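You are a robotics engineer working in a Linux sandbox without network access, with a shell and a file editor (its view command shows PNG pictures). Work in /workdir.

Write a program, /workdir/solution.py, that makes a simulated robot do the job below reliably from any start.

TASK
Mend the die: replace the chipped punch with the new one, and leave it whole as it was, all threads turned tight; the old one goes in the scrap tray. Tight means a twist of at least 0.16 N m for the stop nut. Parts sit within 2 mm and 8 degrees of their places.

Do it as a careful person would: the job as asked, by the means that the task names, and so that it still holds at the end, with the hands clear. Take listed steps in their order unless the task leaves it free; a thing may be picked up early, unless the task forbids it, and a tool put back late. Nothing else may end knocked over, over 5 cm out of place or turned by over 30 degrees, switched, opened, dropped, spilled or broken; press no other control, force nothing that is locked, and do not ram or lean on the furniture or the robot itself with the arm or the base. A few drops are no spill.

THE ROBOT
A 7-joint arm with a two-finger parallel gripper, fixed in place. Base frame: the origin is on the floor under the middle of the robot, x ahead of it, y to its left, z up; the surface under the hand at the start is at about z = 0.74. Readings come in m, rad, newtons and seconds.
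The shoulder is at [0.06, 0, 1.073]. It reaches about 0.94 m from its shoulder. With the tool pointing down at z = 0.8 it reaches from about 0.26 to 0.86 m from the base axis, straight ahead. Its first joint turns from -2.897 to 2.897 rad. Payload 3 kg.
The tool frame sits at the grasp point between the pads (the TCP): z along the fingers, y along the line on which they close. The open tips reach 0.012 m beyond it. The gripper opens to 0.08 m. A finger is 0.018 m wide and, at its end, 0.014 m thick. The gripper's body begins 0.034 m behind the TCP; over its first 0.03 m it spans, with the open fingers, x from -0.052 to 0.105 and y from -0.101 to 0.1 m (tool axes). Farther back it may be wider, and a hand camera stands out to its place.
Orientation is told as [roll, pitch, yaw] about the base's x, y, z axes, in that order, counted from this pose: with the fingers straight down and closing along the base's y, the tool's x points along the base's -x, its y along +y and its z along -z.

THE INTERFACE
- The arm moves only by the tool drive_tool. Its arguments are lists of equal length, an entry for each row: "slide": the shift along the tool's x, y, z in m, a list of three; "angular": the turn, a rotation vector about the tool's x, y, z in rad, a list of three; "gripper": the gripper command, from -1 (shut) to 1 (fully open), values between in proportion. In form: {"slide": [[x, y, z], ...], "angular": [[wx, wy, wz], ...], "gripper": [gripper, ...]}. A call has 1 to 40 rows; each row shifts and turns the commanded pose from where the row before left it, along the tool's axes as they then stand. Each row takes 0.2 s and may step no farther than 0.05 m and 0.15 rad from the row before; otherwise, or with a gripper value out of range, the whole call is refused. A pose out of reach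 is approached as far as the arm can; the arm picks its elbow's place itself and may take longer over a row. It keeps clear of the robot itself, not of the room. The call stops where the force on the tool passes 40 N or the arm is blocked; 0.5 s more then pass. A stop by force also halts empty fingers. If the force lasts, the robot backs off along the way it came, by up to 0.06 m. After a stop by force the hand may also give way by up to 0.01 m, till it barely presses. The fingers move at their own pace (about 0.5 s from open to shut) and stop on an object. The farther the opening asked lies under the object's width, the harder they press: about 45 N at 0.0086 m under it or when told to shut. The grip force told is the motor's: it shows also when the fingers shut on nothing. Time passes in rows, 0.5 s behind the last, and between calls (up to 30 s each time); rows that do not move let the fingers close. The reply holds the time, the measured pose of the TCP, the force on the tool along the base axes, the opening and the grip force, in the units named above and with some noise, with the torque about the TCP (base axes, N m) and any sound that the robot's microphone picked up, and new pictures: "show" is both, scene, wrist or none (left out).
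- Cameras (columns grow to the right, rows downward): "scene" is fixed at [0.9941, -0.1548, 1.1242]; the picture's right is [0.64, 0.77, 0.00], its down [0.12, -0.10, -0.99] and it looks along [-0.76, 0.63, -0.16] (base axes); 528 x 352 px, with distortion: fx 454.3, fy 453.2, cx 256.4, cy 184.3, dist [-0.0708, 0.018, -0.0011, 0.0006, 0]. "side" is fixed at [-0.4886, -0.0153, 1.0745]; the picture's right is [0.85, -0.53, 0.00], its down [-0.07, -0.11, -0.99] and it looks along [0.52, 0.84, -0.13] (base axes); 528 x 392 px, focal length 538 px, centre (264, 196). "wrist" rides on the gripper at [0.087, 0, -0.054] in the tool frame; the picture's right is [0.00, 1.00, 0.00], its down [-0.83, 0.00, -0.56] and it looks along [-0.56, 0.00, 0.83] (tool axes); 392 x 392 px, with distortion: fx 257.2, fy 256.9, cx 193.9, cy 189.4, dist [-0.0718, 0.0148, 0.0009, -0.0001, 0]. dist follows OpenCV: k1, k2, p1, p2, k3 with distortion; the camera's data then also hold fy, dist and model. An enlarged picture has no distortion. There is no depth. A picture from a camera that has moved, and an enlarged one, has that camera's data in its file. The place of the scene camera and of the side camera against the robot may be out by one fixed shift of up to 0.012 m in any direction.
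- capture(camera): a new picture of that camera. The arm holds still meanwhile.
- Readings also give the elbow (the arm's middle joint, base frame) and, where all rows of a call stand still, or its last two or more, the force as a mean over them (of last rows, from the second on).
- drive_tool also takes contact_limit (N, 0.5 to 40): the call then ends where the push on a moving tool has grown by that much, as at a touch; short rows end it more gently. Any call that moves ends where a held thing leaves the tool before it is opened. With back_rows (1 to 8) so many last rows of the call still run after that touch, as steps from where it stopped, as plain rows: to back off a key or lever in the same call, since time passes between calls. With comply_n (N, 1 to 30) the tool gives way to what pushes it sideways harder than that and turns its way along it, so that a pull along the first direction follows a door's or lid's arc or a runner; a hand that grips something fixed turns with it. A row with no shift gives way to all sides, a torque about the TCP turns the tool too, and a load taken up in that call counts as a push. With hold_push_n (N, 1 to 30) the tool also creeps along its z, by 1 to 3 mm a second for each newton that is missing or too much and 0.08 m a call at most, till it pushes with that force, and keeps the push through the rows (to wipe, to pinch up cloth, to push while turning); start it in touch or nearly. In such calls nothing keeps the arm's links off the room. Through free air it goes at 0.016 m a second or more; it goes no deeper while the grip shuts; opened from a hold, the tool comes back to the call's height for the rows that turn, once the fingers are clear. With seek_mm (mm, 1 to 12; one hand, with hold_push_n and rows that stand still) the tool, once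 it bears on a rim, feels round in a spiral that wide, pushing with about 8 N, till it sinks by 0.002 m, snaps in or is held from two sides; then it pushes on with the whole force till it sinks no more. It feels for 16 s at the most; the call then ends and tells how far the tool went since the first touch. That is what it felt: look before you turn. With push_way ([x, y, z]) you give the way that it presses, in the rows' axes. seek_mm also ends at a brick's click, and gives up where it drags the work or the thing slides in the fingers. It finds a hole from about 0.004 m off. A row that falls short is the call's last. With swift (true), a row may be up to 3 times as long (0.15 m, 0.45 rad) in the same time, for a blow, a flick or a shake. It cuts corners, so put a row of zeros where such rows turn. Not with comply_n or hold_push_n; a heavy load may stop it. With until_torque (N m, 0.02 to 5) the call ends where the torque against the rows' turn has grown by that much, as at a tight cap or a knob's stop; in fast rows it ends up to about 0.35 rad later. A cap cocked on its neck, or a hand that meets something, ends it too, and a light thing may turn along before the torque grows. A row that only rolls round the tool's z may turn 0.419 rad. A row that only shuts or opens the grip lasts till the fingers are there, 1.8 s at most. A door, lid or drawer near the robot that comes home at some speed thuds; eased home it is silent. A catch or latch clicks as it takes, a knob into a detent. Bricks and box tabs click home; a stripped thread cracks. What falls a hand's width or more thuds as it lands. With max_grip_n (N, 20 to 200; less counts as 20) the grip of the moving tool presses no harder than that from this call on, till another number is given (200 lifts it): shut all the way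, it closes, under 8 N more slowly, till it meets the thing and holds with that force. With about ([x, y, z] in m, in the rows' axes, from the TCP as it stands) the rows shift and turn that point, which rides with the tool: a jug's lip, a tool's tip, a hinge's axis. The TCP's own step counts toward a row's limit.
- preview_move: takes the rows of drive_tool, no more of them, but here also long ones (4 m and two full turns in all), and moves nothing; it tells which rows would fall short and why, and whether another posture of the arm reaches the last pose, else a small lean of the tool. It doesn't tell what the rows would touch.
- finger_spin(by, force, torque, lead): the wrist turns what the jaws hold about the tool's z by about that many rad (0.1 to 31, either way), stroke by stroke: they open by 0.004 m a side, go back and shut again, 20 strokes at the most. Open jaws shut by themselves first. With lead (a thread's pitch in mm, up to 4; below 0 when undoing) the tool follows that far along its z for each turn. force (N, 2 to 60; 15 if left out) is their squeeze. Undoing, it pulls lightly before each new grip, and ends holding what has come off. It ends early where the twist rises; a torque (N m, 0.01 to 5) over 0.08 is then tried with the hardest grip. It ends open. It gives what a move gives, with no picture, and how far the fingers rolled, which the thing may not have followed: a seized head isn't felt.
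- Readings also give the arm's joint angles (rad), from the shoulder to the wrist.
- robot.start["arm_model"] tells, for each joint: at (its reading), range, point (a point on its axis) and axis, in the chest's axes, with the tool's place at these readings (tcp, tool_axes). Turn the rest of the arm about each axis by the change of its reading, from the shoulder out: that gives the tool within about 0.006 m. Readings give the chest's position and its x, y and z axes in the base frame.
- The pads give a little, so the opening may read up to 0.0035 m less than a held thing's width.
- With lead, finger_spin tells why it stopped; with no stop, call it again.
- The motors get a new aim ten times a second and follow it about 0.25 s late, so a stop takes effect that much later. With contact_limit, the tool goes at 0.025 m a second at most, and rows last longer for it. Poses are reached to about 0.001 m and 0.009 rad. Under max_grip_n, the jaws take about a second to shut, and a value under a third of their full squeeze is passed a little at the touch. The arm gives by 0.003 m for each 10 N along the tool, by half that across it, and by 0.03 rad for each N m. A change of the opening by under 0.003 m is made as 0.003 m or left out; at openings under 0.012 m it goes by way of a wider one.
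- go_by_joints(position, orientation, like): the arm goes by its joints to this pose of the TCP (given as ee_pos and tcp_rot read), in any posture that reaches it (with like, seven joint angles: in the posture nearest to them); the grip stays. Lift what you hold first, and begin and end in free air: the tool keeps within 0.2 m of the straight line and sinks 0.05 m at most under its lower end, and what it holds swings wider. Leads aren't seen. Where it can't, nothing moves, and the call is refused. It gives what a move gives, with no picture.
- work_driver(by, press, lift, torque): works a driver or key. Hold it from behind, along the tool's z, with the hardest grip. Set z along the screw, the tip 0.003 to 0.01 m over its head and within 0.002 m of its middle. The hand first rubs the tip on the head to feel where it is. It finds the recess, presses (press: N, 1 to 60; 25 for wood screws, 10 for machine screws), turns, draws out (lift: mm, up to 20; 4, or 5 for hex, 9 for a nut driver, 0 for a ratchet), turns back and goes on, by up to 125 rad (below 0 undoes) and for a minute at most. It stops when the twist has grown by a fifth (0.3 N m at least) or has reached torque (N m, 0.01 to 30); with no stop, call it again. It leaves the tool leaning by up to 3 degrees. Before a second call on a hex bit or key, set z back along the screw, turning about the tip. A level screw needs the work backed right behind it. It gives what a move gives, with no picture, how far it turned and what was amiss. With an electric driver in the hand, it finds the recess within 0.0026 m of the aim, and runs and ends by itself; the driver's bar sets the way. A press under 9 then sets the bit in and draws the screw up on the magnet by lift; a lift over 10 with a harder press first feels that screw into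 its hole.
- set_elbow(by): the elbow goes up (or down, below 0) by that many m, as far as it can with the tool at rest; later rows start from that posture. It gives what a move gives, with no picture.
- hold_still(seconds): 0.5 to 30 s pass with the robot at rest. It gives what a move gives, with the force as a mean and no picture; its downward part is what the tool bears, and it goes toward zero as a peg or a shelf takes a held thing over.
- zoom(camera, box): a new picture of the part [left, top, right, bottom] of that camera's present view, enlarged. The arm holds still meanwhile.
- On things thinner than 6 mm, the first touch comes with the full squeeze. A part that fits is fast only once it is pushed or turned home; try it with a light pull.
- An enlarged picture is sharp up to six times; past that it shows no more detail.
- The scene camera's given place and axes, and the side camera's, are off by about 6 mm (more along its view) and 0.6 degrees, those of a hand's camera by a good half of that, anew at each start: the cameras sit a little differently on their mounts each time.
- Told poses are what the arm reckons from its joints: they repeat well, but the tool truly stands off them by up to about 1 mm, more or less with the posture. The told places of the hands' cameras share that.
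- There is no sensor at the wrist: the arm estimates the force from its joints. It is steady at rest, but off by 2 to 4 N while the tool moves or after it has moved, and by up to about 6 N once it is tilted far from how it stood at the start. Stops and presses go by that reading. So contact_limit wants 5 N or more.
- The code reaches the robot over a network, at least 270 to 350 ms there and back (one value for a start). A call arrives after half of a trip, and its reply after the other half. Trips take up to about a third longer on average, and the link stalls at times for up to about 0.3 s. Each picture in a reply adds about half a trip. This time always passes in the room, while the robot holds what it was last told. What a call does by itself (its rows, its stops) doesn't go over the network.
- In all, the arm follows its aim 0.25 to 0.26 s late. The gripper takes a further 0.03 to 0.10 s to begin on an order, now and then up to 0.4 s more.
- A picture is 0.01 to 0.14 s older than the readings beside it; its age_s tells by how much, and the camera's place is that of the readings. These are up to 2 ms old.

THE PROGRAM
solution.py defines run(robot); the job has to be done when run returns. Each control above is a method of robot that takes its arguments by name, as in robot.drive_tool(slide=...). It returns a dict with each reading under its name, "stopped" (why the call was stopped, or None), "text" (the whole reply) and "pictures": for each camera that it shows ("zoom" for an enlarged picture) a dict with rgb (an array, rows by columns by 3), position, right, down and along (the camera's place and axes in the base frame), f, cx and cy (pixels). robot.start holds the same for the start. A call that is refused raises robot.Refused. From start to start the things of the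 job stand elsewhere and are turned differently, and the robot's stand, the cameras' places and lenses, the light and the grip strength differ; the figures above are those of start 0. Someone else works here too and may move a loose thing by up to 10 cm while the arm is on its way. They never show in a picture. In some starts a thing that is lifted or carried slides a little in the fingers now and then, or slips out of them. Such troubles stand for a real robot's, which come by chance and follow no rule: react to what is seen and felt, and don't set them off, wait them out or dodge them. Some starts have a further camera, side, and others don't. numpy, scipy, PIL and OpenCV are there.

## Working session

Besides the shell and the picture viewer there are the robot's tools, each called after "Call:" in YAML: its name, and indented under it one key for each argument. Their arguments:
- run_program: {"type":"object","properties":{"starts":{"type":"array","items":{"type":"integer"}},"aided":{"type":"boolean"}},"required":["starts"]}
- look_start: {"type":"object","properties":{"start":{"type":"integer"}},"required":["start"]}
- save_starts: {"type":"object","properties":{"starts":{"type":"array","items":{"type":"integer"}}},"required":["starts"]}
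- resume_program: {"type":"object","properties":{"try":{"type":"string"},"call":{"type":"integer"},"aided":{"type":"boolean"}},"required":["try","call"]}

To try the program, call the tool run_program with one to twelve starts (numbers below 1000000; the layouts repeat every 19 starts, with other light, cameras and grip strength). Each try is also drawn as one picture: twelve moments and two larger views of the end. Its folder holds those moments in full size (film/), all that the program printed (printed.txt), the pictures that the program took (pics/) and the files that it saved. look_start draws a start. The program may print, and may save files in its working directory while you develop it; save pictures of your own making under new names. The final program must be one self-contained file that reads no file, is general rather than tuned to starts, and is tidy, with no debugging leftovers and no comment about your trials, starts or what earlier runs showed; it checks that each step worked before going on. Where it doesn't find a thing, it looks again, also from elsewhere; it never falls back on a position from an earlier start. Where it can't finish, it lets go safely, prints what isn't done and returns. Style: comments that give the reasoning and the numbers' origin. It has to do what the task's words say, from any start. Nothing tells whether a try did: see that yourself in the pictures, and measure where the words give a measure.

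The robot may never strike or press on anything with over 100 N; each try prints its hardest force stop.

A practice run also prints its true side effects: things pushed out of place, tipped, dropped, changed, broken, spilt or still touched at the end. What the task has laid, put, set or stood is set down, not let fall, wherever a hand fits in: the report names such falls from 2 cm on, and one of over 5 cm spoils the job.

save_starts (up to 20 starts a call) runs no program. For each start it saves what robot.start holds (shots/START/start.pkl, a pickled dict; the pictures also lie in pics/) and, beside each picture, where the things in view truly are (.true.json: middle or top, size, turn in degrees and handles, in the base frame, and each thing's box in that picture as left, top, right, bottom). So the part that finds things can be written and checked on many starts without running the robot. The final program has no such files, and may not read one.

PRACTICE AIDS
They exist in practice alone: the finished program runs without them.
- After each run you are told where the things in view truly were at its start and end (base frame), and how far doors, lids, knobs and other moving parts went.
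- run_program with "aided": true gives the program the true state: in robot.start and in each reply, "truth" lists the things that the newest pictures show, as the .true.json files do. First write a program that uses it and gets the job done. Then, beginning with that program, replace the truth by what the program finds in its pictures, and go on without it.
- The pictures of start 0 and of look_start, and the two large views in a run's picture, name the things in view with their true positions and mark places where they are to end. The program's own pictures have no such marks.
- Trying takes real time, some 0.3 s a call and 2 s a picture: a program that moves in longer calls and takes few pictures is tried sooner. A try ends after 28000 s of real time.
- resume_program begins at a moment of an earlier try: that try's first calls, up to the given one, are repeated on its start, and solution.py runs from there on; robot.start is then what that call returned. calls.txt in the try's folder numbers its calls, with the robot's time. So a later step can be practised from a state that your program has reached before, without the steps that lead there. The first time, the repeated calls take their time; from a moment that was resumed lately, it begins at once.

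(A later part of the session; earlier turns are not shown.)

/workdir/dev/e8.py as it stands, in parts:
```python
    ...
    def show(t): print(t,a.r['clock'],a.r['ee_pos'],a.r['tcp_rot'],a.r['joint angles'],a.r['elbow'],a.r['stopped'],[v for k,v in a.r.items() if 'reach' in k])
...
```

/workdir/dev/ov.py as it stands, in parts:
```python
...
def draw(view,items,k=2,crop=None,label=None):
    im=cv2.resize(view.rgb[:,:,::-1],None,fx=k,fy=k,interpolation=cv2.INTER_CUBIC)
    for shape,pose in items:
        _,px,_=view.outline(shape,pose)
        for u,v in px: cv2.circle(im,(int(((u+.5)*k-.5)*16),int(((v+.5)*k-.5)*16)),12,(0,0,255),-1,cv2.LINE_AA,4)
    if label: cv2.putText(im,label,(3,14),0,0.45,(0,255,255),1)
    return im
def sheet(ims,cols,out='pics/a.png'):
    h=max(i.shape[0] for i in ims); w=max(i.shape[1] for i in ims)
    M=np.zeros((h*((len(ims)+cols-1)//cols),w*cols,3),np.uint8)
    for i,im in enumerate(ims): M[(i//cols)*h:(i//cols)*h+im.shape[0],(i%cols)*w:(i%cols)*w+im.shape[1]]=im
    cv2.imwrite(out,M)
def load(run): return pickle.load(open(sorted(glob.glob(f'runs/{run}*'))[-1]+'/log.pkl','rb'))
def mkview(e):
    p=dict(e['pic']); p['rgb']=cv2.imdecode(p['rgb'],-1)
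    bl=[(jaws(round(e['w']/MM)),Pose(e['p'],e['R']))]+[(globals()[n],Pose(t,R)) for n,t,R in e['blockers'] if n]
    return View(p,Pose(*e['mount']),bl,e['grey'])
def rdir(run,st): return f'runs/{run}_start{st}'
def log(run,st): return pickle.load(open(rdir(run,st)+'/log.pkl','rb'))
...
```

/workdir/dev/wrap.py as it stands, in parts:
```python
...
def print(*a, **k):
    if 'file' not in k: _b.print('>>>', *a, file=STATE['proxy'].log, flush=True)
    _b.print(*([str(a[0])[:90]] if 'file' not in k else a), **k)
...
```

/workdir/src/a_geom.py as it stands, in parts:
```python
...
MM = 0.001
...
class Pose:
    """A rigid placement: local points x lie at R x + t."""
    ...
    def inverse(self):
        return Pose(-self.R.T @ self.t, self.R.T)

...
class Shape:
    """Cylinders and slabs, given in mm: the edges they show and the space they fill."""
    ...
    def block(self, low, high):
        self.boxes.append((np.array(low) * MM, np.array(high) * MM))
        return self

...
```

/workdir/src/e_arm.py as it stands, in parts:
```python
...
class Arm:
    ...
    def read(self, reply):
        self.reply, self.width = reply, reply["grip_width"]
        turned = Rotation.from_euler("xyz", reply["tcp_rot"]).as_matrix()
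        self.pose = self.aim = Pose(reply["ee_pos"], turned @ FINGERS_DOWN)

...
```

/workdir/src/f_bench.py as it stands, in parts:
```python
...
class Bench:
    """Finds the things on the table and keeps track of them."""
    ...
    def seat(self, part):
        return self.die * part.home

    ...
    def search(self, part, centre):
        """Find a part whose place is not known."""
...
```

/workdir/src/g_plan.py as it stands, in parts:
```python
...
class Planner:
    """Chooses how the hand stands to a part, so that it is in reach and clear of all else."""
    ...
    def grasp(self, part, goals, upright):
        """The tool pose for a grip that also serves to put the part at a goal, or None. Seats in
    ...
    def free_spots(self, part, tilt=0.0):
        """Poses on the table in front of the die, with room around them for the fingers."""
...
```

Call:
run_program:
  starts: [39,40,42,43,45,50,55,57]
  aided: true

```text
start 39: the program ran to its end; ended at 601 s after 167 calls; force stops 0; side effects: none; picture: runs/017_start39/film.png
truly, at the start (base frame, m): die ring middle [0.659, 0.21, 0.769], turned -90.0 degrees; die spring middle [0.659, 0.262, 0.778], turned -90.0 degrees; die spring middle [0.659, 0.158, 0.778], turned -90.0 degrees; punch plate middle [0.66, 0.21, 0.803], turned -90.0 degrees; punch middle [0.752, 0.316, 0.758], turned 132.0 degrees; backing pad middle [0.66, 0.21, 0.824], turned -90.0 degrees; shank plate middle [0.66, 0.21, 0.847], turned -90.0 degrees; stop nut middle [0.659, 0.262, 0.847], turned -90.0 degrees; stop nut middle [0.66, 0.158, 0.847], turned -90.0 degrees; chipped punch middle [0.66, 0.21, 0.804], turned -90.0 degrees; die scrap top [0.679, -0.125, 0.744], turned -90.0 degrees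; scrap tray middle [0.679, -0.125, 0.755], turned -90.0 degrees; punch stand middle [0.76, 0.02, 0.751], turned -90.0 degrees
truly, at the end (base frame, m): die ring middle [0.659, 0.21, 0.769], turned -90.0 degrees; die spring middle [0.659, 0.262, 0.778], turned -90.0 degrees; die spring middle [0.659, 0.158, 0.778], turned -90.0 degrees; punch plate middle [0.659, 0.21, 0.803], turned -90.0 degrees; punch middle [0.752, 0.316, 0.758], turned 132.0 degrees; backing pad middle [0.549, 0.349, 0.746], turned -120.0 degrees; shank plate middle [0.549, 0.07, 0.757], turned -90.0 degrees; stop nut middle [0.55, 0.21, 0.747], turned 96.0 degrees; stop nut middle [0.548, 0.28, 0.747], turned 86.0 degrees; chipped punch middle [0.68, -0.126, 0.762], turned -117.0 degrees; die scrap top [0.68, -0.125, 0.744], turned -90.0 degrees; scrap tray middle [0.68, -0.125, 0.755], turned -90.0 degrees; punch stand middle [0.76, 0.02, 0.751], turned -90.0 degrees; die leaflet middle [0.915, 0.192, 0.873], turned -88.0 degrees
Stopped: there is no room to grip the new punch. Not done: fit the new punch; fit the back

start 40: the program ran to its end; ended at 685 s after 170 calls; force stops 0; side effects: none; picture: runs/017_start40/film.png
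truly, at the start (base frame, m): die ring middle [0.659, 0.41, 0.769], turned -90.0 degrees; die spring middle [0.659, 0.462, 0.778], turned -90.0 degrees; die spring middle [0.659, 0.358, 0.778], turned -90.0 degrees; punch plate middle [0.659, 0.41, 0.803], turned -90.0 degrees; punch middle [0.788, 0.33, 0.758], turned -145.0 degrees; backing pad middle [0.659, 0.41, 0.824], turned -90.0 degrees; shank plate middle [0.659, 0.41, 0.847], turned -90.0 degrees; stop nut middle [0.659, 0.462, 0.847], turned -90.0 degrees; stop nut middle [0.659, 0.358, 0.847], turned -90.0 degrees; chipped punch middle [0.659, 0.41, 0.804], turned -90.0 degrees; die scrap top [0.679, 0.075, 0.744], turned -90.0 degrees
truly, at the end (base frame, m): die ring middle [0.659, 0.41, 0.769], turned -90.0 degrees; die spring middle [0.659, 0.462, 0.778], turned -90.0 degrees; die spring middle [0.659, 0.358, 0.778], turned -90.0 degrees; punch plate middle [0.659, 0.41, 0.803], turned -90.0 degrees; punch middle [0.788, 0.33, 0.758], turned -145.0 degrees; backing pad middle [0.55, 0.55, 0.746], turned -120.0 degrees; shank plate middle [0.549, 0.271, 0.757], turned -90.0 degrees; stop nut middle [0.549, 0.41, 0.747], turned -113.0 degrees; stop nut middle [0.551, 0.48, 0.747], turned 27.0 degrees; chipped punch middle [0.679, 0.075, 0.762], turned -127.0 degrees; die scrap top [0.679, 0.075, 0.744], turned -90.0 degrees; scrap tray middle [0.679, 0.075, 0.755], turned -90.0 degrees; punch stand middle [0.759, 0.22, 0.751], turned -90.0 degrees; die leaflet middle [0.933, 0.428, 0.873], turned -86.0 degrees
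Stopped: there is no room to grip the new punch. Not done: fit the new punch; fit the back

start 42: the program ran to its end; ended at 1516 s after 464 calls; force stops 0; side effects: none; picture: runs/017_start42/film.png
truly, at the start (base frame, m): die ring middle [0.609, 0.46, 0.769], turned -90.0 degrees; die spring middle [0.609, 0.512, 0.778], turned -90.0 degrees; die spring middle [0.609, 0.408, 0.778], turned -90.0 degrees; punch plate middle [0.609, 0.46, 0.803], turned -90.0 degrees; punch middle [0.724, 0.261, 0.751], turned -76.0 degrees; backing pad middle [0.609, 0.46, 0.824], turned -90.0 degrees; shank plate middle [0.609, 0.46, 0.847], turned -90.0 degrees; stop nut middle [0.609, 0.512, 0.847], turned -90.0 degrees; stop nut middle [0.609, 0.408, 0.847], turned -90.0 degrees; chipped punch middle [0.609, 0.46, 0.804], turned -90.0 degrees; die scrap top [0.629, 0.125, 0.744], turned -90.0 degrees; scrap tray middle [0.629, 0.125, 0.755], turned -90.0 degrees
truly, at the end (base frame, m): die ring middle [0.609, 0.46, 0.769], turned -90.0 degrees; die spring middle [0.609, 0.512, 0.778], turned -90.0 degrees; die spring middle [0.609, 0.408, 0.778], turned -90.0 degrees; punch plate middle [0.609, 0.461, 0.803], turned -90.0 degrees; punch middle [0.609, 0.461, 0.804], turned -174.0 degrees; backing pad middle [0.609, 0.461, 0.824], turned -151.0 degrees; shank plate middle [0.609, 0.46, 0.847], turned -90.0 degrees; stop nut middle [0.609, 0.512, 0.847], turned 78.0 degrees; stop nut middle [0.609, 0.408, 0.847], turned -121.0 degrees; chipped punch middle [0.631, 0.125, 0.762], turned -123.0 degrees; die scrap top [0.629, 0.125, 0.744], turned -90.0 degrees; punch stand middle [0.66, 0.263, 0.751], turned -75.0 degrees; die leaflet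 middle [0.886, 0.502, 0.873], turned -94.0 degrees; scrap tray middle [0.629, 0.125, 0.755], turned -90.0 degrees
new punch: it is not where it should be
backing pad: it is not where it should be
shank plate: stopped in row 7: the held thing left the tool; the commanded pose is now the
left nut: stopped in row 5: the held thing left the tool; the commanded pose is now the me
left nut: twist 0.245 N m at a grip of 42.1 N
right nut: twist 0.288 N m at a grip of 41.7 N
The die is mended.

start 43: the program ran to its end; ended at 616 s after 165 calls; force stops 0; side effects: none; picture: runs/017_start43/film.png
truly, at the start (base frame, m): die ring middle [0.659, 0.41, 0.769], turned -90.0 degrees; die spring middle [0.659, 0.462, 0.778], turned -90.0 degrees; die spring middle [0.659, 0.358, 0.778], turned -90.0 degrees; punch plate middle [0.66, 0.41, 0.803], turned -90.0 degrees; punch middle [0.711, 0.365, 0.758], turned -63.0 degrees; backing pad middle [0.66, 0.41, 0.824], turned -90.0 degrees; shank plate middle [0.66, 0.41, 0.847], turned -90.0 degrees; stop nut middle [0.659, 0.462, 0.847], turned -90.0 degrees; stop nut middle [0.659, 0.358, 0.847], turned -90.0 degrees; chipped punch middle [0.66, 0.41, 0.804], turned -90.0 degrees; die scrap top [0.641, 0.242, 0.744], turned -14.0 degrees
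truly, at the end (base frame, m): die ring middle [0.659, 0.41, 0.769], turned -90.0 degrees; die spring middle [0.66, 0.462, 0.778], turned -90.0 degrees; die spring middle [0.66, 0.358, 0.778], turned -90.0 degrees; punch plate middle [0.66, 0.41, 0.803], turned -90.0 degrees; punch middle [0.711, 0.365, 0.758], turned -63.0 degrees; shank plate middle [0.49, 0.27, 0.757], turned -90.0 degrees; stop nut middle [0.547, 0.41, 0.747], turned 95.0 degrees; stop nut middle [0.549, 0.479, 0.747], turned -85.0 degrees; chipped punch middle [0.643, 0.242, 0.762], turned -113.0 degrees; die scrap top [0.641, 0.242, 0.744], turned -14.0 degrees; scrap tray middle [0.641, 0.242, 0.755], turned -14.0 degrees; punch stand middle [0.76, 0.22, 0.751], turned -90.0 degrees; die leaflet middle [0.897, 0.36, 0.873], turned -90.0 degrees
Stopped: there is no room to grip the new punch. Not done: fit the new punch; fit the back

start 45: the program ran to its end; ended at 1406 s after 446 calls; force stops 0; side effects: none; picture: runs/017_start45/film.png
truly, at the start (base frame, m): die ring middle [0.759, 0.21, 0.769], turned -90.0 degrees; die spring middle [0.759, 0.262, 0.778], turned -90.0 degrees; die spring middle [0.759, 0.158, 0.778], turned -90.0 degrees; punch plate middle [0.76, 0.21, 0.803], turned -90.0 degrees; punch middle [0.86, 0.252, 0.758], turned 110.0 degrees; backing pad middle [0.76, 0.21, 0.824], turned -90.0 degrees; shank plate middle [0.76, 0.21, 0.847], turned -90.0 degrees; stop nut middle [0.76, 0.262, 0.847], turned -90.0 degrees; stop nut middle [0.76, 0.158, 0.847], turned -90.0 degrees; chipped punch middle [0.76, 0.21, 0.804], turned -90.0 degrees; die scrap top [0.735, 0.039, 0.744], turned -39.0 degrees
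truly, at the end (base frame, m): die ring middle [0.759, 0.21, 0.769], turned -90.0 degrees; die spring middle [0.76, 0.262, 0.778], turned -90.0 degrees; die spring middle [0.759, 0.158, 0.778], turned -90.0 degrees; punch plate middle [0.759, 0.21, 0.803], turned -90.0 degrees; punch middle [0.759, 0.21, 0.804], turned -28.0 degrees; backing pad middle [0.759, 0.21, 0.824], turned -29.0 degrees; shank plate middle [0.759, 0.21, 0.847], turned -90.0 degrees; stop nut middle [0.759, 0.262, 0.847], turned 96.0 degrees; stop nut middle [0.759, 0.158, 0.847], turned -86.0 degrees; chipped punch middle [0.735, 0.041, 0.762], turned -56.0 degrees; die scrap top [0.735, 0.039, 0.744], turned -39.0 degrees; scrap tray middle [0.735, 0.039, 0.755], turned -39.0 degrees; punch stand middle [0.86, 0.02, 0.751], turned -90.0 degrees; die leaflet middle [1.011, 0.177, 0.873], turned -90.0 degrees
new punch: it stopped 2.1 mm above its place
new punch: it stopped 2.6 mm above its place
left nut: twist 0.222 N m at a grip of 39.3 N
right nut: it is not where it should be
right nut: twist 0.296 N m at a grip of 39.6 N
The die is mended.

start 50: the program ran to its end; ended at 1008 s after 366 calls; force stops 0; side effects: die punch is still touched; picture: runs/017_start50/film.png
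truly, at the start (base frame, m): die ring middle [0.65, -0.495, 0.769], turned -135.0 degrees; die spring middle [0.687, -0.458, 0.778], turned -135.0 degrees; die spring middle [0.613, -0.531, 0.778], turned -135.0 degrees; punch plate middle [0.65, -0.495, 0.803], turned -135.0 degrees; punch middle [0.551, -0.507, 0.758], turned 6.0 degrees; backing pad middle [0.65, -0.495, 0.824], turned -135.0 degrees; shank plate middle [0.65, -0.495, 0.847], turned -135.0 degrees; stop nut middle [0.687, -0.458, 0.847], turned -135.0 degrees; stop nut middle [0.613, -0.531, 0.847], turned -135.0 degrees; chipped punch middle [0.65, -0.495, 0.804], turned -135.0 degrees; die scrap top [0.427, -0.746, 0.744], turned -135.0 degrees
truly, at the end (base frame, m): die ring middle [0.65, -0.495, 0.769], turned -135.0 degrees; die spring middle [0.687, -0.458, 0.778], turned -135.0 degrees; die spring middle [0.613, -0.531, 0.778], turned -135.0 degrees; punch plate middle [0.65, -0.494, 0.803], turned -135.0 degrees; punch middle [0.65, -0.495, 0.906], turned 14.0 degrees; backing pad middle [0.671, -0.318, 0.746], turned -165.0 degrees; shank plate middle [0.431, -0.475, 0.757], turned -135.0 degrees; stop nut middle [0.572, -0.417, 0.747], turned 39.0 degrees; stop nut middle [0.622, -0.369, 0.747], turned -40.0 degrees; die scrap top [0.427, -0.746, 0.744], turned -135.0 degrees; punch stand middle [0.587, -0.7, 0.751], turned -135.0 degrees; die leaflet middle [0.858, -0.677, 0.873], turned -134.0 degrees; scrap tray middle [0.427, -0.746, 0.755], turned -135.0 degrees
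new punch: it stopped 2.1 mm above its place
new punch: it stopped 2.4 mm above its place
new punch: it is not where it should be
new punch: it stopped 2.4 mm above its place
new punch: it stopped 2.3 mm above its place
new punch: it is not where it should be
new punch: it is not where it should be
new punch: it stopped 2.2 mm above its place
new punch: it stopped 2.3 mm above its place
new punch: it is not where it should be
new punch: it stopped 2.2 mm above its place
new punch: it stopped 2.4 mm above its place
Stopped: the new punch would not go to its place. Not done: fit the new punch; fit the bac

start 55: the program ran to its end; ended at 643 s after 172 calls; force stops 0; side effects: none; picture: runs/017_start55/film.png
truly, at the start (base frame, m): die ring middle [0.759, 0.31, 0.769], turned -90.0 degrees; die spring middle [0.759, 0.362, 0.778], turned -90.0 degrees; die spring middle [0.759, 0.258, 0.778], turned -90.0 degrees; punch plate middle [0.759, 0.31, 0.803], turned -90.0 degrees; punch middle [0.841, 0.272, 0.758], turned 65.0 degrees; backing pad middle [0.759, 0.31, 0.824], turned -90.0 degrees; shank plate middle [0.759, 0.31, 0.847], turned -90.0 degrees; stop nut middle [0.759, 0.362, 0.847], turned -90.0 degrees; stop nut middle [0.759, 0.258, 0.847], turned -90.0 degrees; chipped punch middle [0.759, 0.31, 0.804], turned -90.0 degrees; die scrap top [0.78, -0.025, 0.744], turned -90.0 degrees
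truly, at the end (base frame, m): die ring middle [0.759, 0.31, 0.769], turned -90.0 degrees; die spring middle [0.759, 0.362, 0.778], turned -90.0 degrees; die spring middle [0.759, 0.258, 0.778], turned -90.0 degrees; punch plate middle [0.76, 0.311, 0.803], turned -90.0 degrees; punch middle [0.841, 0.272, 0.758], turned 65.0 degrees; backing pad middle [0.65, 0.24, 0.746], turned -60.0 degrees; shank plate middle [0.53, 0.31, 0.757], turned -90.0 degrees; stop nut middle [0.651, 0.31, 0.747], turned -102.0 degrees; stop nut middle [0.65, 0.38, 0.747], turned 90.0 degrees; chipped punch middle [0.781, -0.025, 0.762], turned -63.0 degrees; die scrap top [0.78, -0.025, 0.744], turned -90.0 degrees; scrap tray middle [0.78, -0.025, 0.755], turned -90.0 degrees; punch stand middle [0.859, 0.12, 0.751], turned -90.0 degrees
shank plate: the spot for it is not bare
Stopped: there is no room to grip the new punch. Not done: fit the new punch; fit the back

start 57: the program ran to its end; ended at 629 s after 171 calls; force stops 0; side effects: none; picture: runs/017_start57/film.png
truly, at the start (base frame, m): die ring middle [-0.01, 0.759, 0.769], turned 0.0 degrees; die spring middle [-0.062, 0.759, 0.778], turned 0.0 degrees; die spring middle [0.042, 0.759, 0.778], turned 0.0 degrees; punch plate middle [-0.01, 0.76, 0.803], turned 0.0 degrees; punch middle [0.135, 0.714, 0.758], turned -125.0 degrees; backing pad middle [-0.01, 0.76, 0.824], turned 0.0 degrees; shank plate middle [-0.01, 0.76, 0.847], turned 0.0 degrees; stop nut middle [-0.062, 0.76, 0.847], turned 0.0 degrees; stop nut middle [0.042, 0.76, 0.847], turned 0.0 degrees; chipped punch middle [-0.01, 0.76, 0.804], turned 0.0 degrees; die scrap top [0.325, 0.779, 0.744], turned 0.0 degrees
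truly, at the end (base frame, m): die ring middle [-0.01, 0.759, 0.769], turned 0.0 degrees; die spring middle [-0.062, 0.76, 0.778], turned 0.0 degrees; die spring middle [0.042, 0.76, 0.778], turned 0.0 degrees; punch plate middle [-0.01, 0.76, 0.803], turned 0.0 degrees; punch middle [0.135, 0.714, 0.758], turned -125.0 degrees; backing pad middle [0.061, 0.65, 0.746], turned 30.0 degrees; shank plate middle [-0.008, 0.529, 0.757], turned 0.0 degrees; stop nut middle [-0.009, 0.648, 0.747], turned 171.0 degrees; stop nut middle [-0.079, 0.648, 0.747], turned -34.0 degrees; chipped punch middle [0.328, 0.774, 0.762], turned 10.0 degrees; die scrap top [0.325, 0.78, 0.744], turned 0.0 degrees; scrap tray middle [0.325, 0.78, 0.755], turned 0.0 degrees; punch stand middle [0.18, 0.86, 0.751], turned 0.0 degrees
shank plate: the spot for it is not bare
Stopped: there is no room to grip the new punch. Not done: fit the new punch; fit the back
```

```bash
cd /workdir && cat >> dev/ov.py <<'E'
def snaps(run,st): return pickle.load(open(rdir(run,st)+'/snaps.pkl','rb'))
def bench_of(sn):
    class A: held=None
    b=Bench(None,A(),None); P=lambda v: v and Pose(*v)
    b.die,b.tray,b.stand=P(sn['die']),P(sn['tray']),P(sn['stand'])
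    if sn['card']: b.card=(Shape().block(np.array(sn['card'][0][0])/MM,np.array(sn['card'][0][1])/MM),P(sn['card'][1]))
    for p,v in zip(b.parts,sn['parts']): p.pose=P(v)
    return b
E
cat > dev/t9.py <<'E'
exec(open('dev/ov.py').read())
for st in (39,40,43,55,57):
    sn=snaps('017',st)[-1]; b=bench_of(sn); inv=b.die.inverse()
    print(st,sn['name'],'new',(inv*b.new.pose).t,round(b.new.pose.tilt,2),'card',(inv*b.card[1]).t,b.card[0].boxes[0])
    pl=Planner(b); t=time.time()
    print([pl.grasp(b.new,g,u) is not None for g,u in (([(0,b.seat(b.new))],True),(pl.free_spots(b.new),False),(pl.free_spots(b.new,np.pi/2),False))],len(pl.free_spots(b.new)),time.time()-t)
E
python dev/t9.py; grep -E "fit search" runs/017_start39/trace.txt | cut -c1-120
```

```text
39 fit the new punch new [0.3109 0.0071 0.0086] 1.48 card [-0.0047  0.1579  0.    ] (array([-0.198,  0.   ,  0.   ]), array([0.254, 0.2  , 0.33 ]))
[False, False, False] 3 0.8661799430847168
40 fit the new punch new [0.3075 0.1029 0.0088] 1.56 card [-0.0124  0.1776  0.    ] (array([-0.226,  0.   ,  0.   ]), array([0.226, 0.2  , 0.33 ]))
[False, False, False] 3 0.7425200939178467
43 fit the new punch new [ 0.1471 -0.037   0.0086] 1.39 card [-0.    0.14  0.  ] (array([-0.174,  0.   ,  0.   ]), array([0.278, 0.2  , 0.33 ]))
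[False, False, False] 3 1.38437819480896
55 fit the new punch new [ 0.3347 -0.0569  0.0086] 1.43 card [-0.018  0.163  0.   ] (array([-0.302,  0.   ,  0.   ]), array([0.146, 0.2  , 0.33 ]))
[False, False, False] 3 0.5394835472106934
57 fit the new punch new [0.3168 0.0617 0.0086] 1.38 card [-0.0122  0.1736  0.    ] (array([-0.278,  0.   ,  0.   ]), array([0.174, 0.2  , 0.33 ]))
[False, False, False] 3 0.30840158462524414
   fit search PUNCH 0.36 at [ 0.7169 -0.0789  0.7404] moved [-5.8 10.7  0. ] tilt 0.0 turn [0. 0. 0.]
   fit search PUNCH 0.50 at [ 0.7223 -0.1086  0.749 ] moved [ -0.3 -37.2   0. ] tilt 80.0 turn [163.   -0.2 -28.4]
   fit search PUNCH 0.45 at [ 0.7136 -0.0852  0.7764] moved [-9.1  4.4  0. ] tilt 180.0 turn [0. 0. 0.]
   fit search PUNCH 0.40 at [ 0.6478 -0.0822  0.7404] moved [ 6.1  9.7 -0. ] tilt 0.0 turn [0. 0. 0.]
   fit search PUNCH 0.57 at [ 0.6684 -0.1012  0.749 ] moved [ 26.9 -27.5   0. ] tilt 84.8 turn [ 94.    2.9 -11.9]
```

```bash
cd /workdir && cat > dev/tr.py <<'E'
import sys,re
run,st=sys.argv[1:3]; pat=sys.argv[3]; A=int(sys.argv[4]); B=int(sys.argv[5])
L=open(f'runs/{run}_start{st}/trace.txt').read().split('\n')
def short(l):
    l=re.sub(r"\{\}|None|drive_tool |zoom |; the commanded pose is now the measured one",'',l)
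    l=re.sub(r" M \[[^\]]*\]",'',l) if len(sys.argv)<7 else l
    l=l.replace('the force on the tool changed by as much as was asked','TOUCH').replace(', ',',')
    return re.sub(r' +',' ',l)[:230]
last=-1
for i,l in enumerate(L):
    if re.search(pat,l):
        for k in range(max(i-A,last+1),min(i+B+1,len(L))):
            if 'preview_move' not in L[k] and not re.match(r'\d+ zoom',L[k]): print(short(L[k]))
            last=k
        print('..')
E
python dev/tr.py 017 42 ">>> .*(left the|not where)" 6 3
```

```text
183 _run_code/seat/put/go t 666.9 [0.4545,0.4598,0.7871] [0.003,0.433,0.012] F [-2.2,-2.4,0.7] w 0.0248 41.8 
184 _run_code/seat/put/lower {'contact_limit': 6} t 671.1 [0.4546,0.4595,0.7616] [0.003,0.433,0.012] F [-2.4,-2.6,1.4] w 0.0248 42.1 stopped in row 16: TOUCH; the commanded pose now lies on the row's line,as far along as the tool 
185 seat/put/release/grip {'max_grip_n': 200} t 672.6 [0.4546,0.4595,0.7615] [0.003,0.433,0.012] F [-2.1,-2.1,1.1] w 0.0368 0.0 
186 _run_code/seat/put/go t 674.7 [0.455,0.4597,0.8064] [0.003,0.433,0.012] F [-2.0,-1.4,-1.3] w 0.0368 0.1 
 fit see PUNCH 0.51 at [0.4192 0.4606 0.7513] moved [-2.1 0.4 -0.7] tilt 86.2 turn [ 0.7 -3.8 -0. ]
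>>> new punch: it is not where it should be
188 seat/withdraw/rise/go t 678.0 [0.455,0.4593,0.8364] [0.003,0.433,0.012] F [-2.9,-2.2,-0.7] w 0.0368 0.1 
189 seat/withdraw/rise/go t 679.9 [0.4546,0.4595,0.9254] [0.003,0.433,0.012] F [-2.3,-2.7,0.4] w 0.0368 0.0 
..
237 seat/take/rise/go t 790.5 [0.6085,0.4625,0.9225] [-0.007,0.014,-0.504] F [-0.7,-0.8,-1.5] w 0.037 0.0 
239 seat/take/travel/go t 793.1 [0.4986,0.6019,0.9227] [0.0,-0.002,0.007] F [-2.2,-1.2,1.0] w 0.0459 0.1 
240 seat/take/travel/go t 795.6 [0.4999,0.6019,0.7974] [0.0,0.0,-0.002] F [-1.6,-1.8,-1.1] w 0.0459 0.0 
 fit see PAD 0.18 at [0.5157 0.5937 0.7401] moved [15.6 -7.4 -0. ] tilt 0.0 turn [0. 0. 0.]
>>> backing pad: it is not where it should be
242 seat/withdraw/rise/go t 798.9 [0.5004,0.602,0.8278] [0.002,-0.002,-0.004] F [-2.2,-1.0,-1.8] w 0.0459 0.0 
243 seat/withdraw/rise/go t 800.8 [0.5,0.6018,0.9238] [0.002,0.0,-0.004] F [-1.0,-1.4,-0.9] w 0.0459 0.0 
..
 fit see PLATE 0.86 at [0.4994 0.32 0.7395] moved [-0.3 0.1 0. ] tilt 0.0 turn [ 0. 0. -0.]
295 _run_code/seat/take/lower {'contact_limit': 10} t 895.6 [0.5004,0.3197,0.7653] [-0.002,0.0,0.007] F [-1.8,-1.5,0.7] w 0.0322 0.1 
296 _run_code/seat/take/grip {'max_grip_n': 40} t 897.1 [0.5003,0.3196,0.7653] [0.0,0.0,0.007] F [-2.5,-1.9,3.1] w 0.02 42.1 
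 fit see_hold PLATE 0.85 at [0.499 0.3198 0.7398] moved [-0.4 -0.2 0.3] tilt 0.2 turn [-0.2 -0.1 -0.2]
298 seat/take/rise/go t 899.6 [0.5009,0.32,0.7917] [0.0,0.0,0.007] F [-1.3,-1.7,-2.5] w 0.0 32.1 stopped in row 7: the held thing left the tool {'stopped in row 7': 'the held thing left the tool'}
>>> shank plate: stopped in row 7: the held thing left the tool
299 _run_code/seat/withdraw/grip {'max_grip_n': 200} t 901.1 [0.5006,0.3199,0.7918] [-0.002,0.0,0.007] F [-1.6,-1.5,-2.6] w 0.032 0.1 
300 seat/withdraw/rise/go t 903.5 [0.5005,0.3196,0.8214] [-0.002,0.0,0.007] F [-1.2,-0.7,-1.9] w 0.032 0.1 
301 seat/withdraw/rise/go t 905.6 [0.5008,0.3199,0.9256] [-0.002,0.0,0.007] F [-2.3,-1.2,-1.3] w 0.032 0.1 
..
 fit see NUT 0.81 at [0.4996 0.4613 0.7394] moved [-0.4 0.2 -0. ] tilt 0.0 turn [0. 0. 0.]
332 screw_on/seat/take/lower {'contact_limit': 10} t 970.9 [0.5003,0.4607,0.7523] [0.002,-0.002,0.007] F [-1.5,-2.0,0.5] w 0.04 0.0 
333 screw_on/seat/take/grip {'max_grip_n': 40} t 972.3 [0.5003,0.4607,0.7524] [0.002,-0.002,0.007] F [-1.1,-2.1,0.9] w 0.027 41.7 
 fit see_hold NUT 0.86 at [0.4989 0.461 0.7407] moved [-0.7 -0.3 1.2] tilt 1.4 turn [ 0.3 1.3 -0. ]
335 seat/take/rise/go t 974.6 [0.5,0.4613,0.7719] [0.002,-0.002,0.007] F [-1.9,-0.5,-0.6] w 0.0 32.4 stopped in row 5: the held thing left the tool {'stopped in row 5': 'the held thing left the tool'}
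>>> left nut: stopped in row 5: the held thing left the tool
336 screw_on/seat/withdraw/grip {'max_grip_n': 200} t 976.1 [0.5,0.4614,0.7718] [0.002,-0.002,0.007] F [-1.9,-0.6,-0.6] w 0.04 0.0 
337 seat/withdraw/rise/go t 978.6 [0.5001,0.4612,0.8024] [0.002,-0.002,0.007] F [-2.2,-1.2,-1.7] w 0.04 0.1 
338 seat/withdraw/rise/go t 980.7 [0.4996,0.4607,0.9257] [0.002,-0.002,0.007] F [-2.5,-2.3,-2.3] w 0.04 0.0 
..
```

```bash
cd /workdir && grep -E "fit (search|see|sight)|>>>|^---" runs/017_start42/trace.txt | sed -n '/fit the new/,$p' | sed 's/  */ /g' | cut -c1-110 | grep -v "search.* 0\.[0-4]" | head -70
```

```text
--- step fit the new punch
 fit see PUNCH 0.71 at [0.7084 0.2523 0.7482] moved [-0.4 -2.7 0.1] tilt 77.1 turn [ 1.5 2.3 -0. ]
 fit see_hold PUNCH 0.77 at [0.7075 0.2518 0.7499] moved [-0.9 -0.6 1.7] tilt 78.5 turn [-0.3 1.4 0. ]
 fit see_hold PUNCH 0.75 at [0.7074 0.2521 0.9116] moved [ 0.2 0.8 -0.6] tilt 78.6 turn [ 1. 0.1 -0. ]
 fit see_hold PUNCH 0.67 at [0.4218 0.4592 0.7824] moved [ 0. -0.4 -0.8] tilt 89.5 turn [-0.8 -0.6 0. ]
 fit see PUNCH 0.51 at [0.4192 0.4606 0.7513] moved [-2.1 0.4 -0.7] tilt 86.2 turn [ 0.7 -3.8 -0. ]
>>> new punch: it is not where it should be
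 fit see PUNCH 0.65 at [0.4196 0.4601 0.7486] moved [-0.7 0.7 0.3] tilt 79.4 turn [-0.4 3.9 -0. ]
 fit see_hold PUNCH 0.49 at [0.4196 0.4598 0.7556] moved [ 0. -0.3 7. ] tilt 79.6 turn [-1.8 0.2 0. ]
 fit see_hold PUNCH 0.48 at [0.4201 0.4602 0.9192] moved [0.5 0. 5.5] tilt 79.2 turn [-1.4 -0.3 0. ]
 fit see_hold PUNCH 0.69 at [0.4403 0.461 0.7692] moved [0.1 0.1 0.3] tilt 1.0 turn [-1.1 0.4 0. ]
 fit see PUNCH 0.57 at [0.4414 0.4603 0.7395] moved [2.1 0.2 0. ] tilt 0.0 turn [0. 0. 0.]
 fit see PUNCH 0.60 at [0.4414 0.4601 0.7395] moved [ 0. -0.2 0. ] tilt 0.0 turn [0. 0. 0.]
 fit see_hold PUNCH 0.72 at [0.4398 0.4602 0.7415] moved [-1.6 0.2 2. ] tilt 1.4 turn [ 0.5 -1.3 -0. ]
 fit see_hold PUNCH 0.70 at [0.4389 0.4603 0.8895] moved [-0.1 -0.4 0.1] tilt 1.6 turn [-0.9 -0.3 0. ]
 fit see_hold PUNCH 0.75 at [0.6092 0.4598 0.8155] moved [-0.2 -0.5 0.1] tilt 0.2 turn [ 0.1 0.1 -0. ]
 fit sight_die FRAME 0.78 at [0.6096 0.4605 0.7395] moved [ 0.3 0.2 -0. ] tilt 0.3 turn [ 0.3 -0.1 -0. ]
 fit see PUNCH 0.56 at [0.61 0.4614 0.7855] moved [0.7 0.8 0. ] tilt 0.3 turn [0. 0. 0.]
--- step fit the backing pad
 fit see PAD 0.18 at [0.5157 0.5937 0.7401] moved [15.6 -7.4 -0. ] tilt 0.0 turn [0. 0. 0.]
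>>> backing pad: it is not where it should be
 fit see PAD 0.89 at [0.5109 0.6625 0.7401] moved [0.5 0.4 0.6] tilt 0.0 turn [0. 0. 0.]
 fit see_hold PAD 0.88 at [0.5102 0.6625 0.7403] moved [-0.7 -0. 0.2] tilt 0.4 turn [ 0.4 -0. -0. ]
 fit see_hold PAD 0.77 at [0.5097 0.6626 0.9085] moved [0.1 0.2 0.6] tilt 1.1 turn [ 1.1 -0. -0. ]
 fit see_hold PAD 0.88 at [0.4996 0.6001 0.7706] moved [-0.3 -0.1 0.5] tilt 0.4 turn [ 0.4 -0.1 -0. ]
 fit see PAD 0.90 at [0.4986 0.6007 0.7402] moved [-0.6 0.5 0.7] tilt 0.0 turn [0. 0. 0.]
 fit see PAD 0.90 at [0.4983 0.6008 0.7405] moved [-0.3 0.1 0.3] tilt 0.0 turn [0. 0. 0.]
 fit see_hold PAD 0.88 at [0.4976 0.6008 0.7407] moved [-0.6 0. 0.2] tilt 0.2 turn [-0.2 -0. 0. ]
 fit see_hold PAD 0.86 at [0.4977 0.6007 0.91 ] moved [0.4 0.2 0.2] tilt 0.6 turn [ 0.6 -0.1 -0. ]
 fit see_hold PAD 0.88 at [0.6095 0.4597 0.847 ] moved [-0.1 0.1 0.3] tilt 0.5 turn [ 0.5 0.4 -0. ]
 fit sight_die FRAME 0.78 at [0.6096 0.4603 0.7394] moved [ 0.3 0. -0.1] tilt 0.3 turn [ 0.3 -0.1 0. ]
 fit see PAD 0.91 at [0.6096 0.4606 0.8181] moved [0.5 0.2 0.7] tilt 0.3 turn [0. 0. 0.]
--- step fit the shank plate
 fit see PLATE 0.86 at [0.4994 0.32 0.7395] moved [-0.3 0.1 0. ] tilt 0.0 turn [ 0. 0. -0.]
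 fit see_hold PLATE 0.85 at [0.499 0.3198 0.7398] moved [-0.4 -0.2 0.3] tilt 0.2 turn [-0.2 -0.1 -0.2]
>>> shank plate: stopped in row 7: the held thing left the tool; the commanded pose is now the measured one
 fit see PLATE 0.86 at [0.4996 0.3197 0.7395] moved [0.5 0.1 0.1] tilt 0.0 turn [ 0. 0. -0.1]
 fit see_hold PLATE 0.85 at [0.4992 0.3192 0.74 ] moved [-0.4 -0.5 0.5] tilt 0.5 turn [-0.5 -0.1 -0. ]
 fit see_hold PLATE 0.81 at [0.4989 0.319 0.9007] moved [-0.5 -0.4 0.4] tilt 0.8 turn [-0.7 0. -0.2]
 fit see_hold PLATE 0.82 at [0.6086 0.4602 0.8598] moved [-0.7 -0.1 0.7] tilt 0.8 turn [-0.8 -0. 0. ]
 fit sight_die FRAME 0.81 at [0.6096 0.4603 0.7394] moved [ 0.3 0.1 -0.1] tilt 0.4 turn [ 0.4 -0. 0. ]
 fit see PLATE 0.78 at [0.6092 0.4606 0.8294] moved [0.3 0.3 0. ] tilt 0.4 turn [0. 0. 0.]
--- step screw the left nut tight
 fit see NUT 0.81 at [0.4996 0.4613 0.7394] moved [-0.4 0.2 -0. ] tilt 0.0 turn [0. 0. 0.]
 fit see_hold NUT 0.86 at [0.4989 0.461 0.7407] moved [-0.7 -0.3 1.2] tilt 1.4 turn [ 0.3 1.3 -0. ]
>>> left nut: stopped in row 5: the held thing left the tool; the commanded pose is now the measured one
 fit see NUT 0.80 at [0.5004 0.4459 0.7394] moved [ 0.3 1. -0. ] tilt 0.0 turn [0. 0. 0.]
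 fit see_hold NUT 0.88 at [0.4997 0.4469 0.7403] moved [-0.7 1. 0.9] tilt 1.4 turn [-1.4 0. 0. ]
 fit see_hold NUT 0.84 at [0.5004 0.4469 0.9116] moved [0. 0.3 0.5] tilt 0.9 turn [-0.9 -0. 0. ]
 fit see_hold NUT 0.86 at [0.6082 0.5124 0.8785] moved [-0.4 0. 0.6] tilt 1.2 turn [-1.2 0. 0. ]
 fit sight_die FRAME 0.82 at [0.6096 0.4605 0.7396] moved [0.3 0.2 0.1] tilt 0.1 turn [0.1 0. 0.1]
 fit see NUT 0.81 at [0.6095 0.5126 0.8477] moved [ 0.1 0.1 -0. ] tilt 0.1 turn [0. 0. 0.]
>>> left nut: twist 0.245 N m at a grip of 42.1 N
--- step screw the right nut tight
 fit see NUT 0.81 at [0.4967 0.5298 0.7394] moved [-0.2 -0.1 0. ] tilt 0.0 turn [0. 0. 0.]
 fit see_hold NUT 0.85 at [0.4961 0.5308 0.7404] moved [-0.6 1.1 1. ] tilt 1.3 turn [0.6 1.1 0. ]
 fit see_hold NUT 0.84 at [0.4962 0.531 0.9098] moved [-1.1 0.3 -2.1] tilt 2.1 turn [ 0.7 2. -0. ]
 fit see_hold NUT 0.84 at [0.609 0.4077 0.8782] moved [-0.1 0.1 0.7] tilt 0.3 turn [-0.2 -0. 0. ]
 fit sight_die FRAME 0.85 at [0.6094 0.4605 0.7394] moved [ 0.1 0.2 -0.1] tilt 0.3 turn [ 0.3 -0. 0. ]
 fit see NUT 0.78 at [0.6098 0.4087 0.8476] moved [ 1. 0.1 -0. ] tilt 0.3 turn [0. 0. 0.]
>>> right nut: twist 0.288 N m at a grip of 41.7 N
--- step check the die and the tray
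>>> The die is mended.
```

```bash
cd /workdir && python dev/tr.py 017 45 ">>> .*(above its|not where)" 7 0
```

```text
 fit see_hold PUNCH 0.74 at [0.7584 0.2104 0.8161] moved [-0.5 0.2 0.1] tilt 0.1 turn [-0.1 0.1 0. ]
 fit sight_die FRAME 0.76 at [0.7601 0.2104 0.7401] moved [ 0.5 0.4 -0.2] tilt 0.1 turn [0.1 0. 0. ]
223 _run_code/seat/put/go t 721.9 [0.7613,0.2097,0.8529] [-0.007,0.024,-0.527] F [0.2,-1.5,-1.5] w 0.0248 38.7 
224 _run_code/seat/put/lower {'contact_limit': 6} t 726.0 [0.7601,0.2104,0.8271] [-0.007,0.024,-0.527] F [1.2,-0.3,0.3] w 0.0248 39.3 stopped in row 17: TOUCH; the commanded pose now lies on the row's line,as far along as the tool
225 _run_code/seat/put/feel_in {'hold_push_n': 10,'seek_mm': 4} t 730.1 [0.758,0.2095,0.8268] [0.005,0.013,-0.527] F [1.6,-0.4,-1.4] w 0.0248 39.3 stopped in row 2: it sank and bears again,or is held from two sides {'the tool went
>>> new punch: it stopped 2.1 mm above its place
..
 fit see_hold PUNCH 0.80 at [0.7604 0.2096 0.816 ] moved [ 1.1 -0.4 -0.2] tilt 0.9 turn [-0.4 0.9 0. ]
 fit sight_die FRAME 0.75 at [0.7599 0.2101 0.7394] moved [ 0.3 0.1 -0.9] tilt 0.3 turn [ 0.2 0.1 -0. ]
234 _run_code/seat/put/go t 740.4 [0.761,0.2089,0.8523] [-0.003,0.014,-0.527] F [1.6,-0.7,-1.0] w 0.0248 38.8 
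235 _run_code/seat/put/lower {'contact_limit': 6} t 742.2 [0.7609,0.2093,0.8486] [-0.003,0.014,-0.527] F [1.8,-2.0,0.9] w 0.0248 38.8 stopped in row 5: TOUCH; the commanded pose now lies on the row's line,as far along as the tool 
236 _run_code/seat/put/feel_in {'hold_push_n': 10,'seek_mm': 4} t 751.2 [0.7592,0.2111,0.8265] [0.0,0.016,-0.527] F [3.1,-1.4,-0.4] w 0.0248 38.8 stopped in row 2: it sank and bears again,or is held from two sides {'the tool went 
>>> new punch: it stopped 2.6 mm above its place
..
374 _run_code/screw_on/rise/go t 1128.1 [0.7592,0.262,0.9245] [0.002,0.002,0.394] F [1.4,-1.5,-1.1] w 0.0396 0.0 
--- step screw the right nut tight
376 seat/take/travel/go t 1130.4 [0.6491,0.2806,0.9241] [-0.002,-0.005,-0.004] F [1.3,-1.8,-2.8] w 0.0396 0.0 
377 seat/take/travel/go t 1132.8 [0.6499,0.2803,0.7986] [-0.002,-0.003,-0.004] F [-0.3,-2.3,-1.3] w 0.0396 0.0 
 fit see NUT 0.13 at [0.6645 0.2757 0.7402] moved [15.2 -4.4 0. ] tilt 0.0 turn [0. 0. 0.]
>>> right nut: it is not where it should be
..
```

```bash
cd /workdir && cat > dev/show.py <<'E'
# show.py run start shape tag [first] [count]
exec(open('dev/ov.py').read())
run,st,shape,tag=sys.argv[1:5]; a=int(sys.argv[5]); n=int(sys.argv[6])
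ims=[]
for e in log(run,st):
    if e['tag'] in tag.split(',') and e['fits'] and e['fits'][0][0]==shape and e['n']>=a:
        v=mkview(e); f=max(e['fits'],key=lambda f:f[3])
        ims.append(draw(v,[(globals()[shape],Pose(f[1],f[2]))],float(sys.argv[7]) if len(sys.argv)>7 else 1.3,label=f"{e['n']} {e['tag']} {f[3]:.2f}"))
sheet(ims[:n],3)
E
python dev/show.py 017 42 PUNCH see,see_hold 205 6
```

```text
(no output)
```

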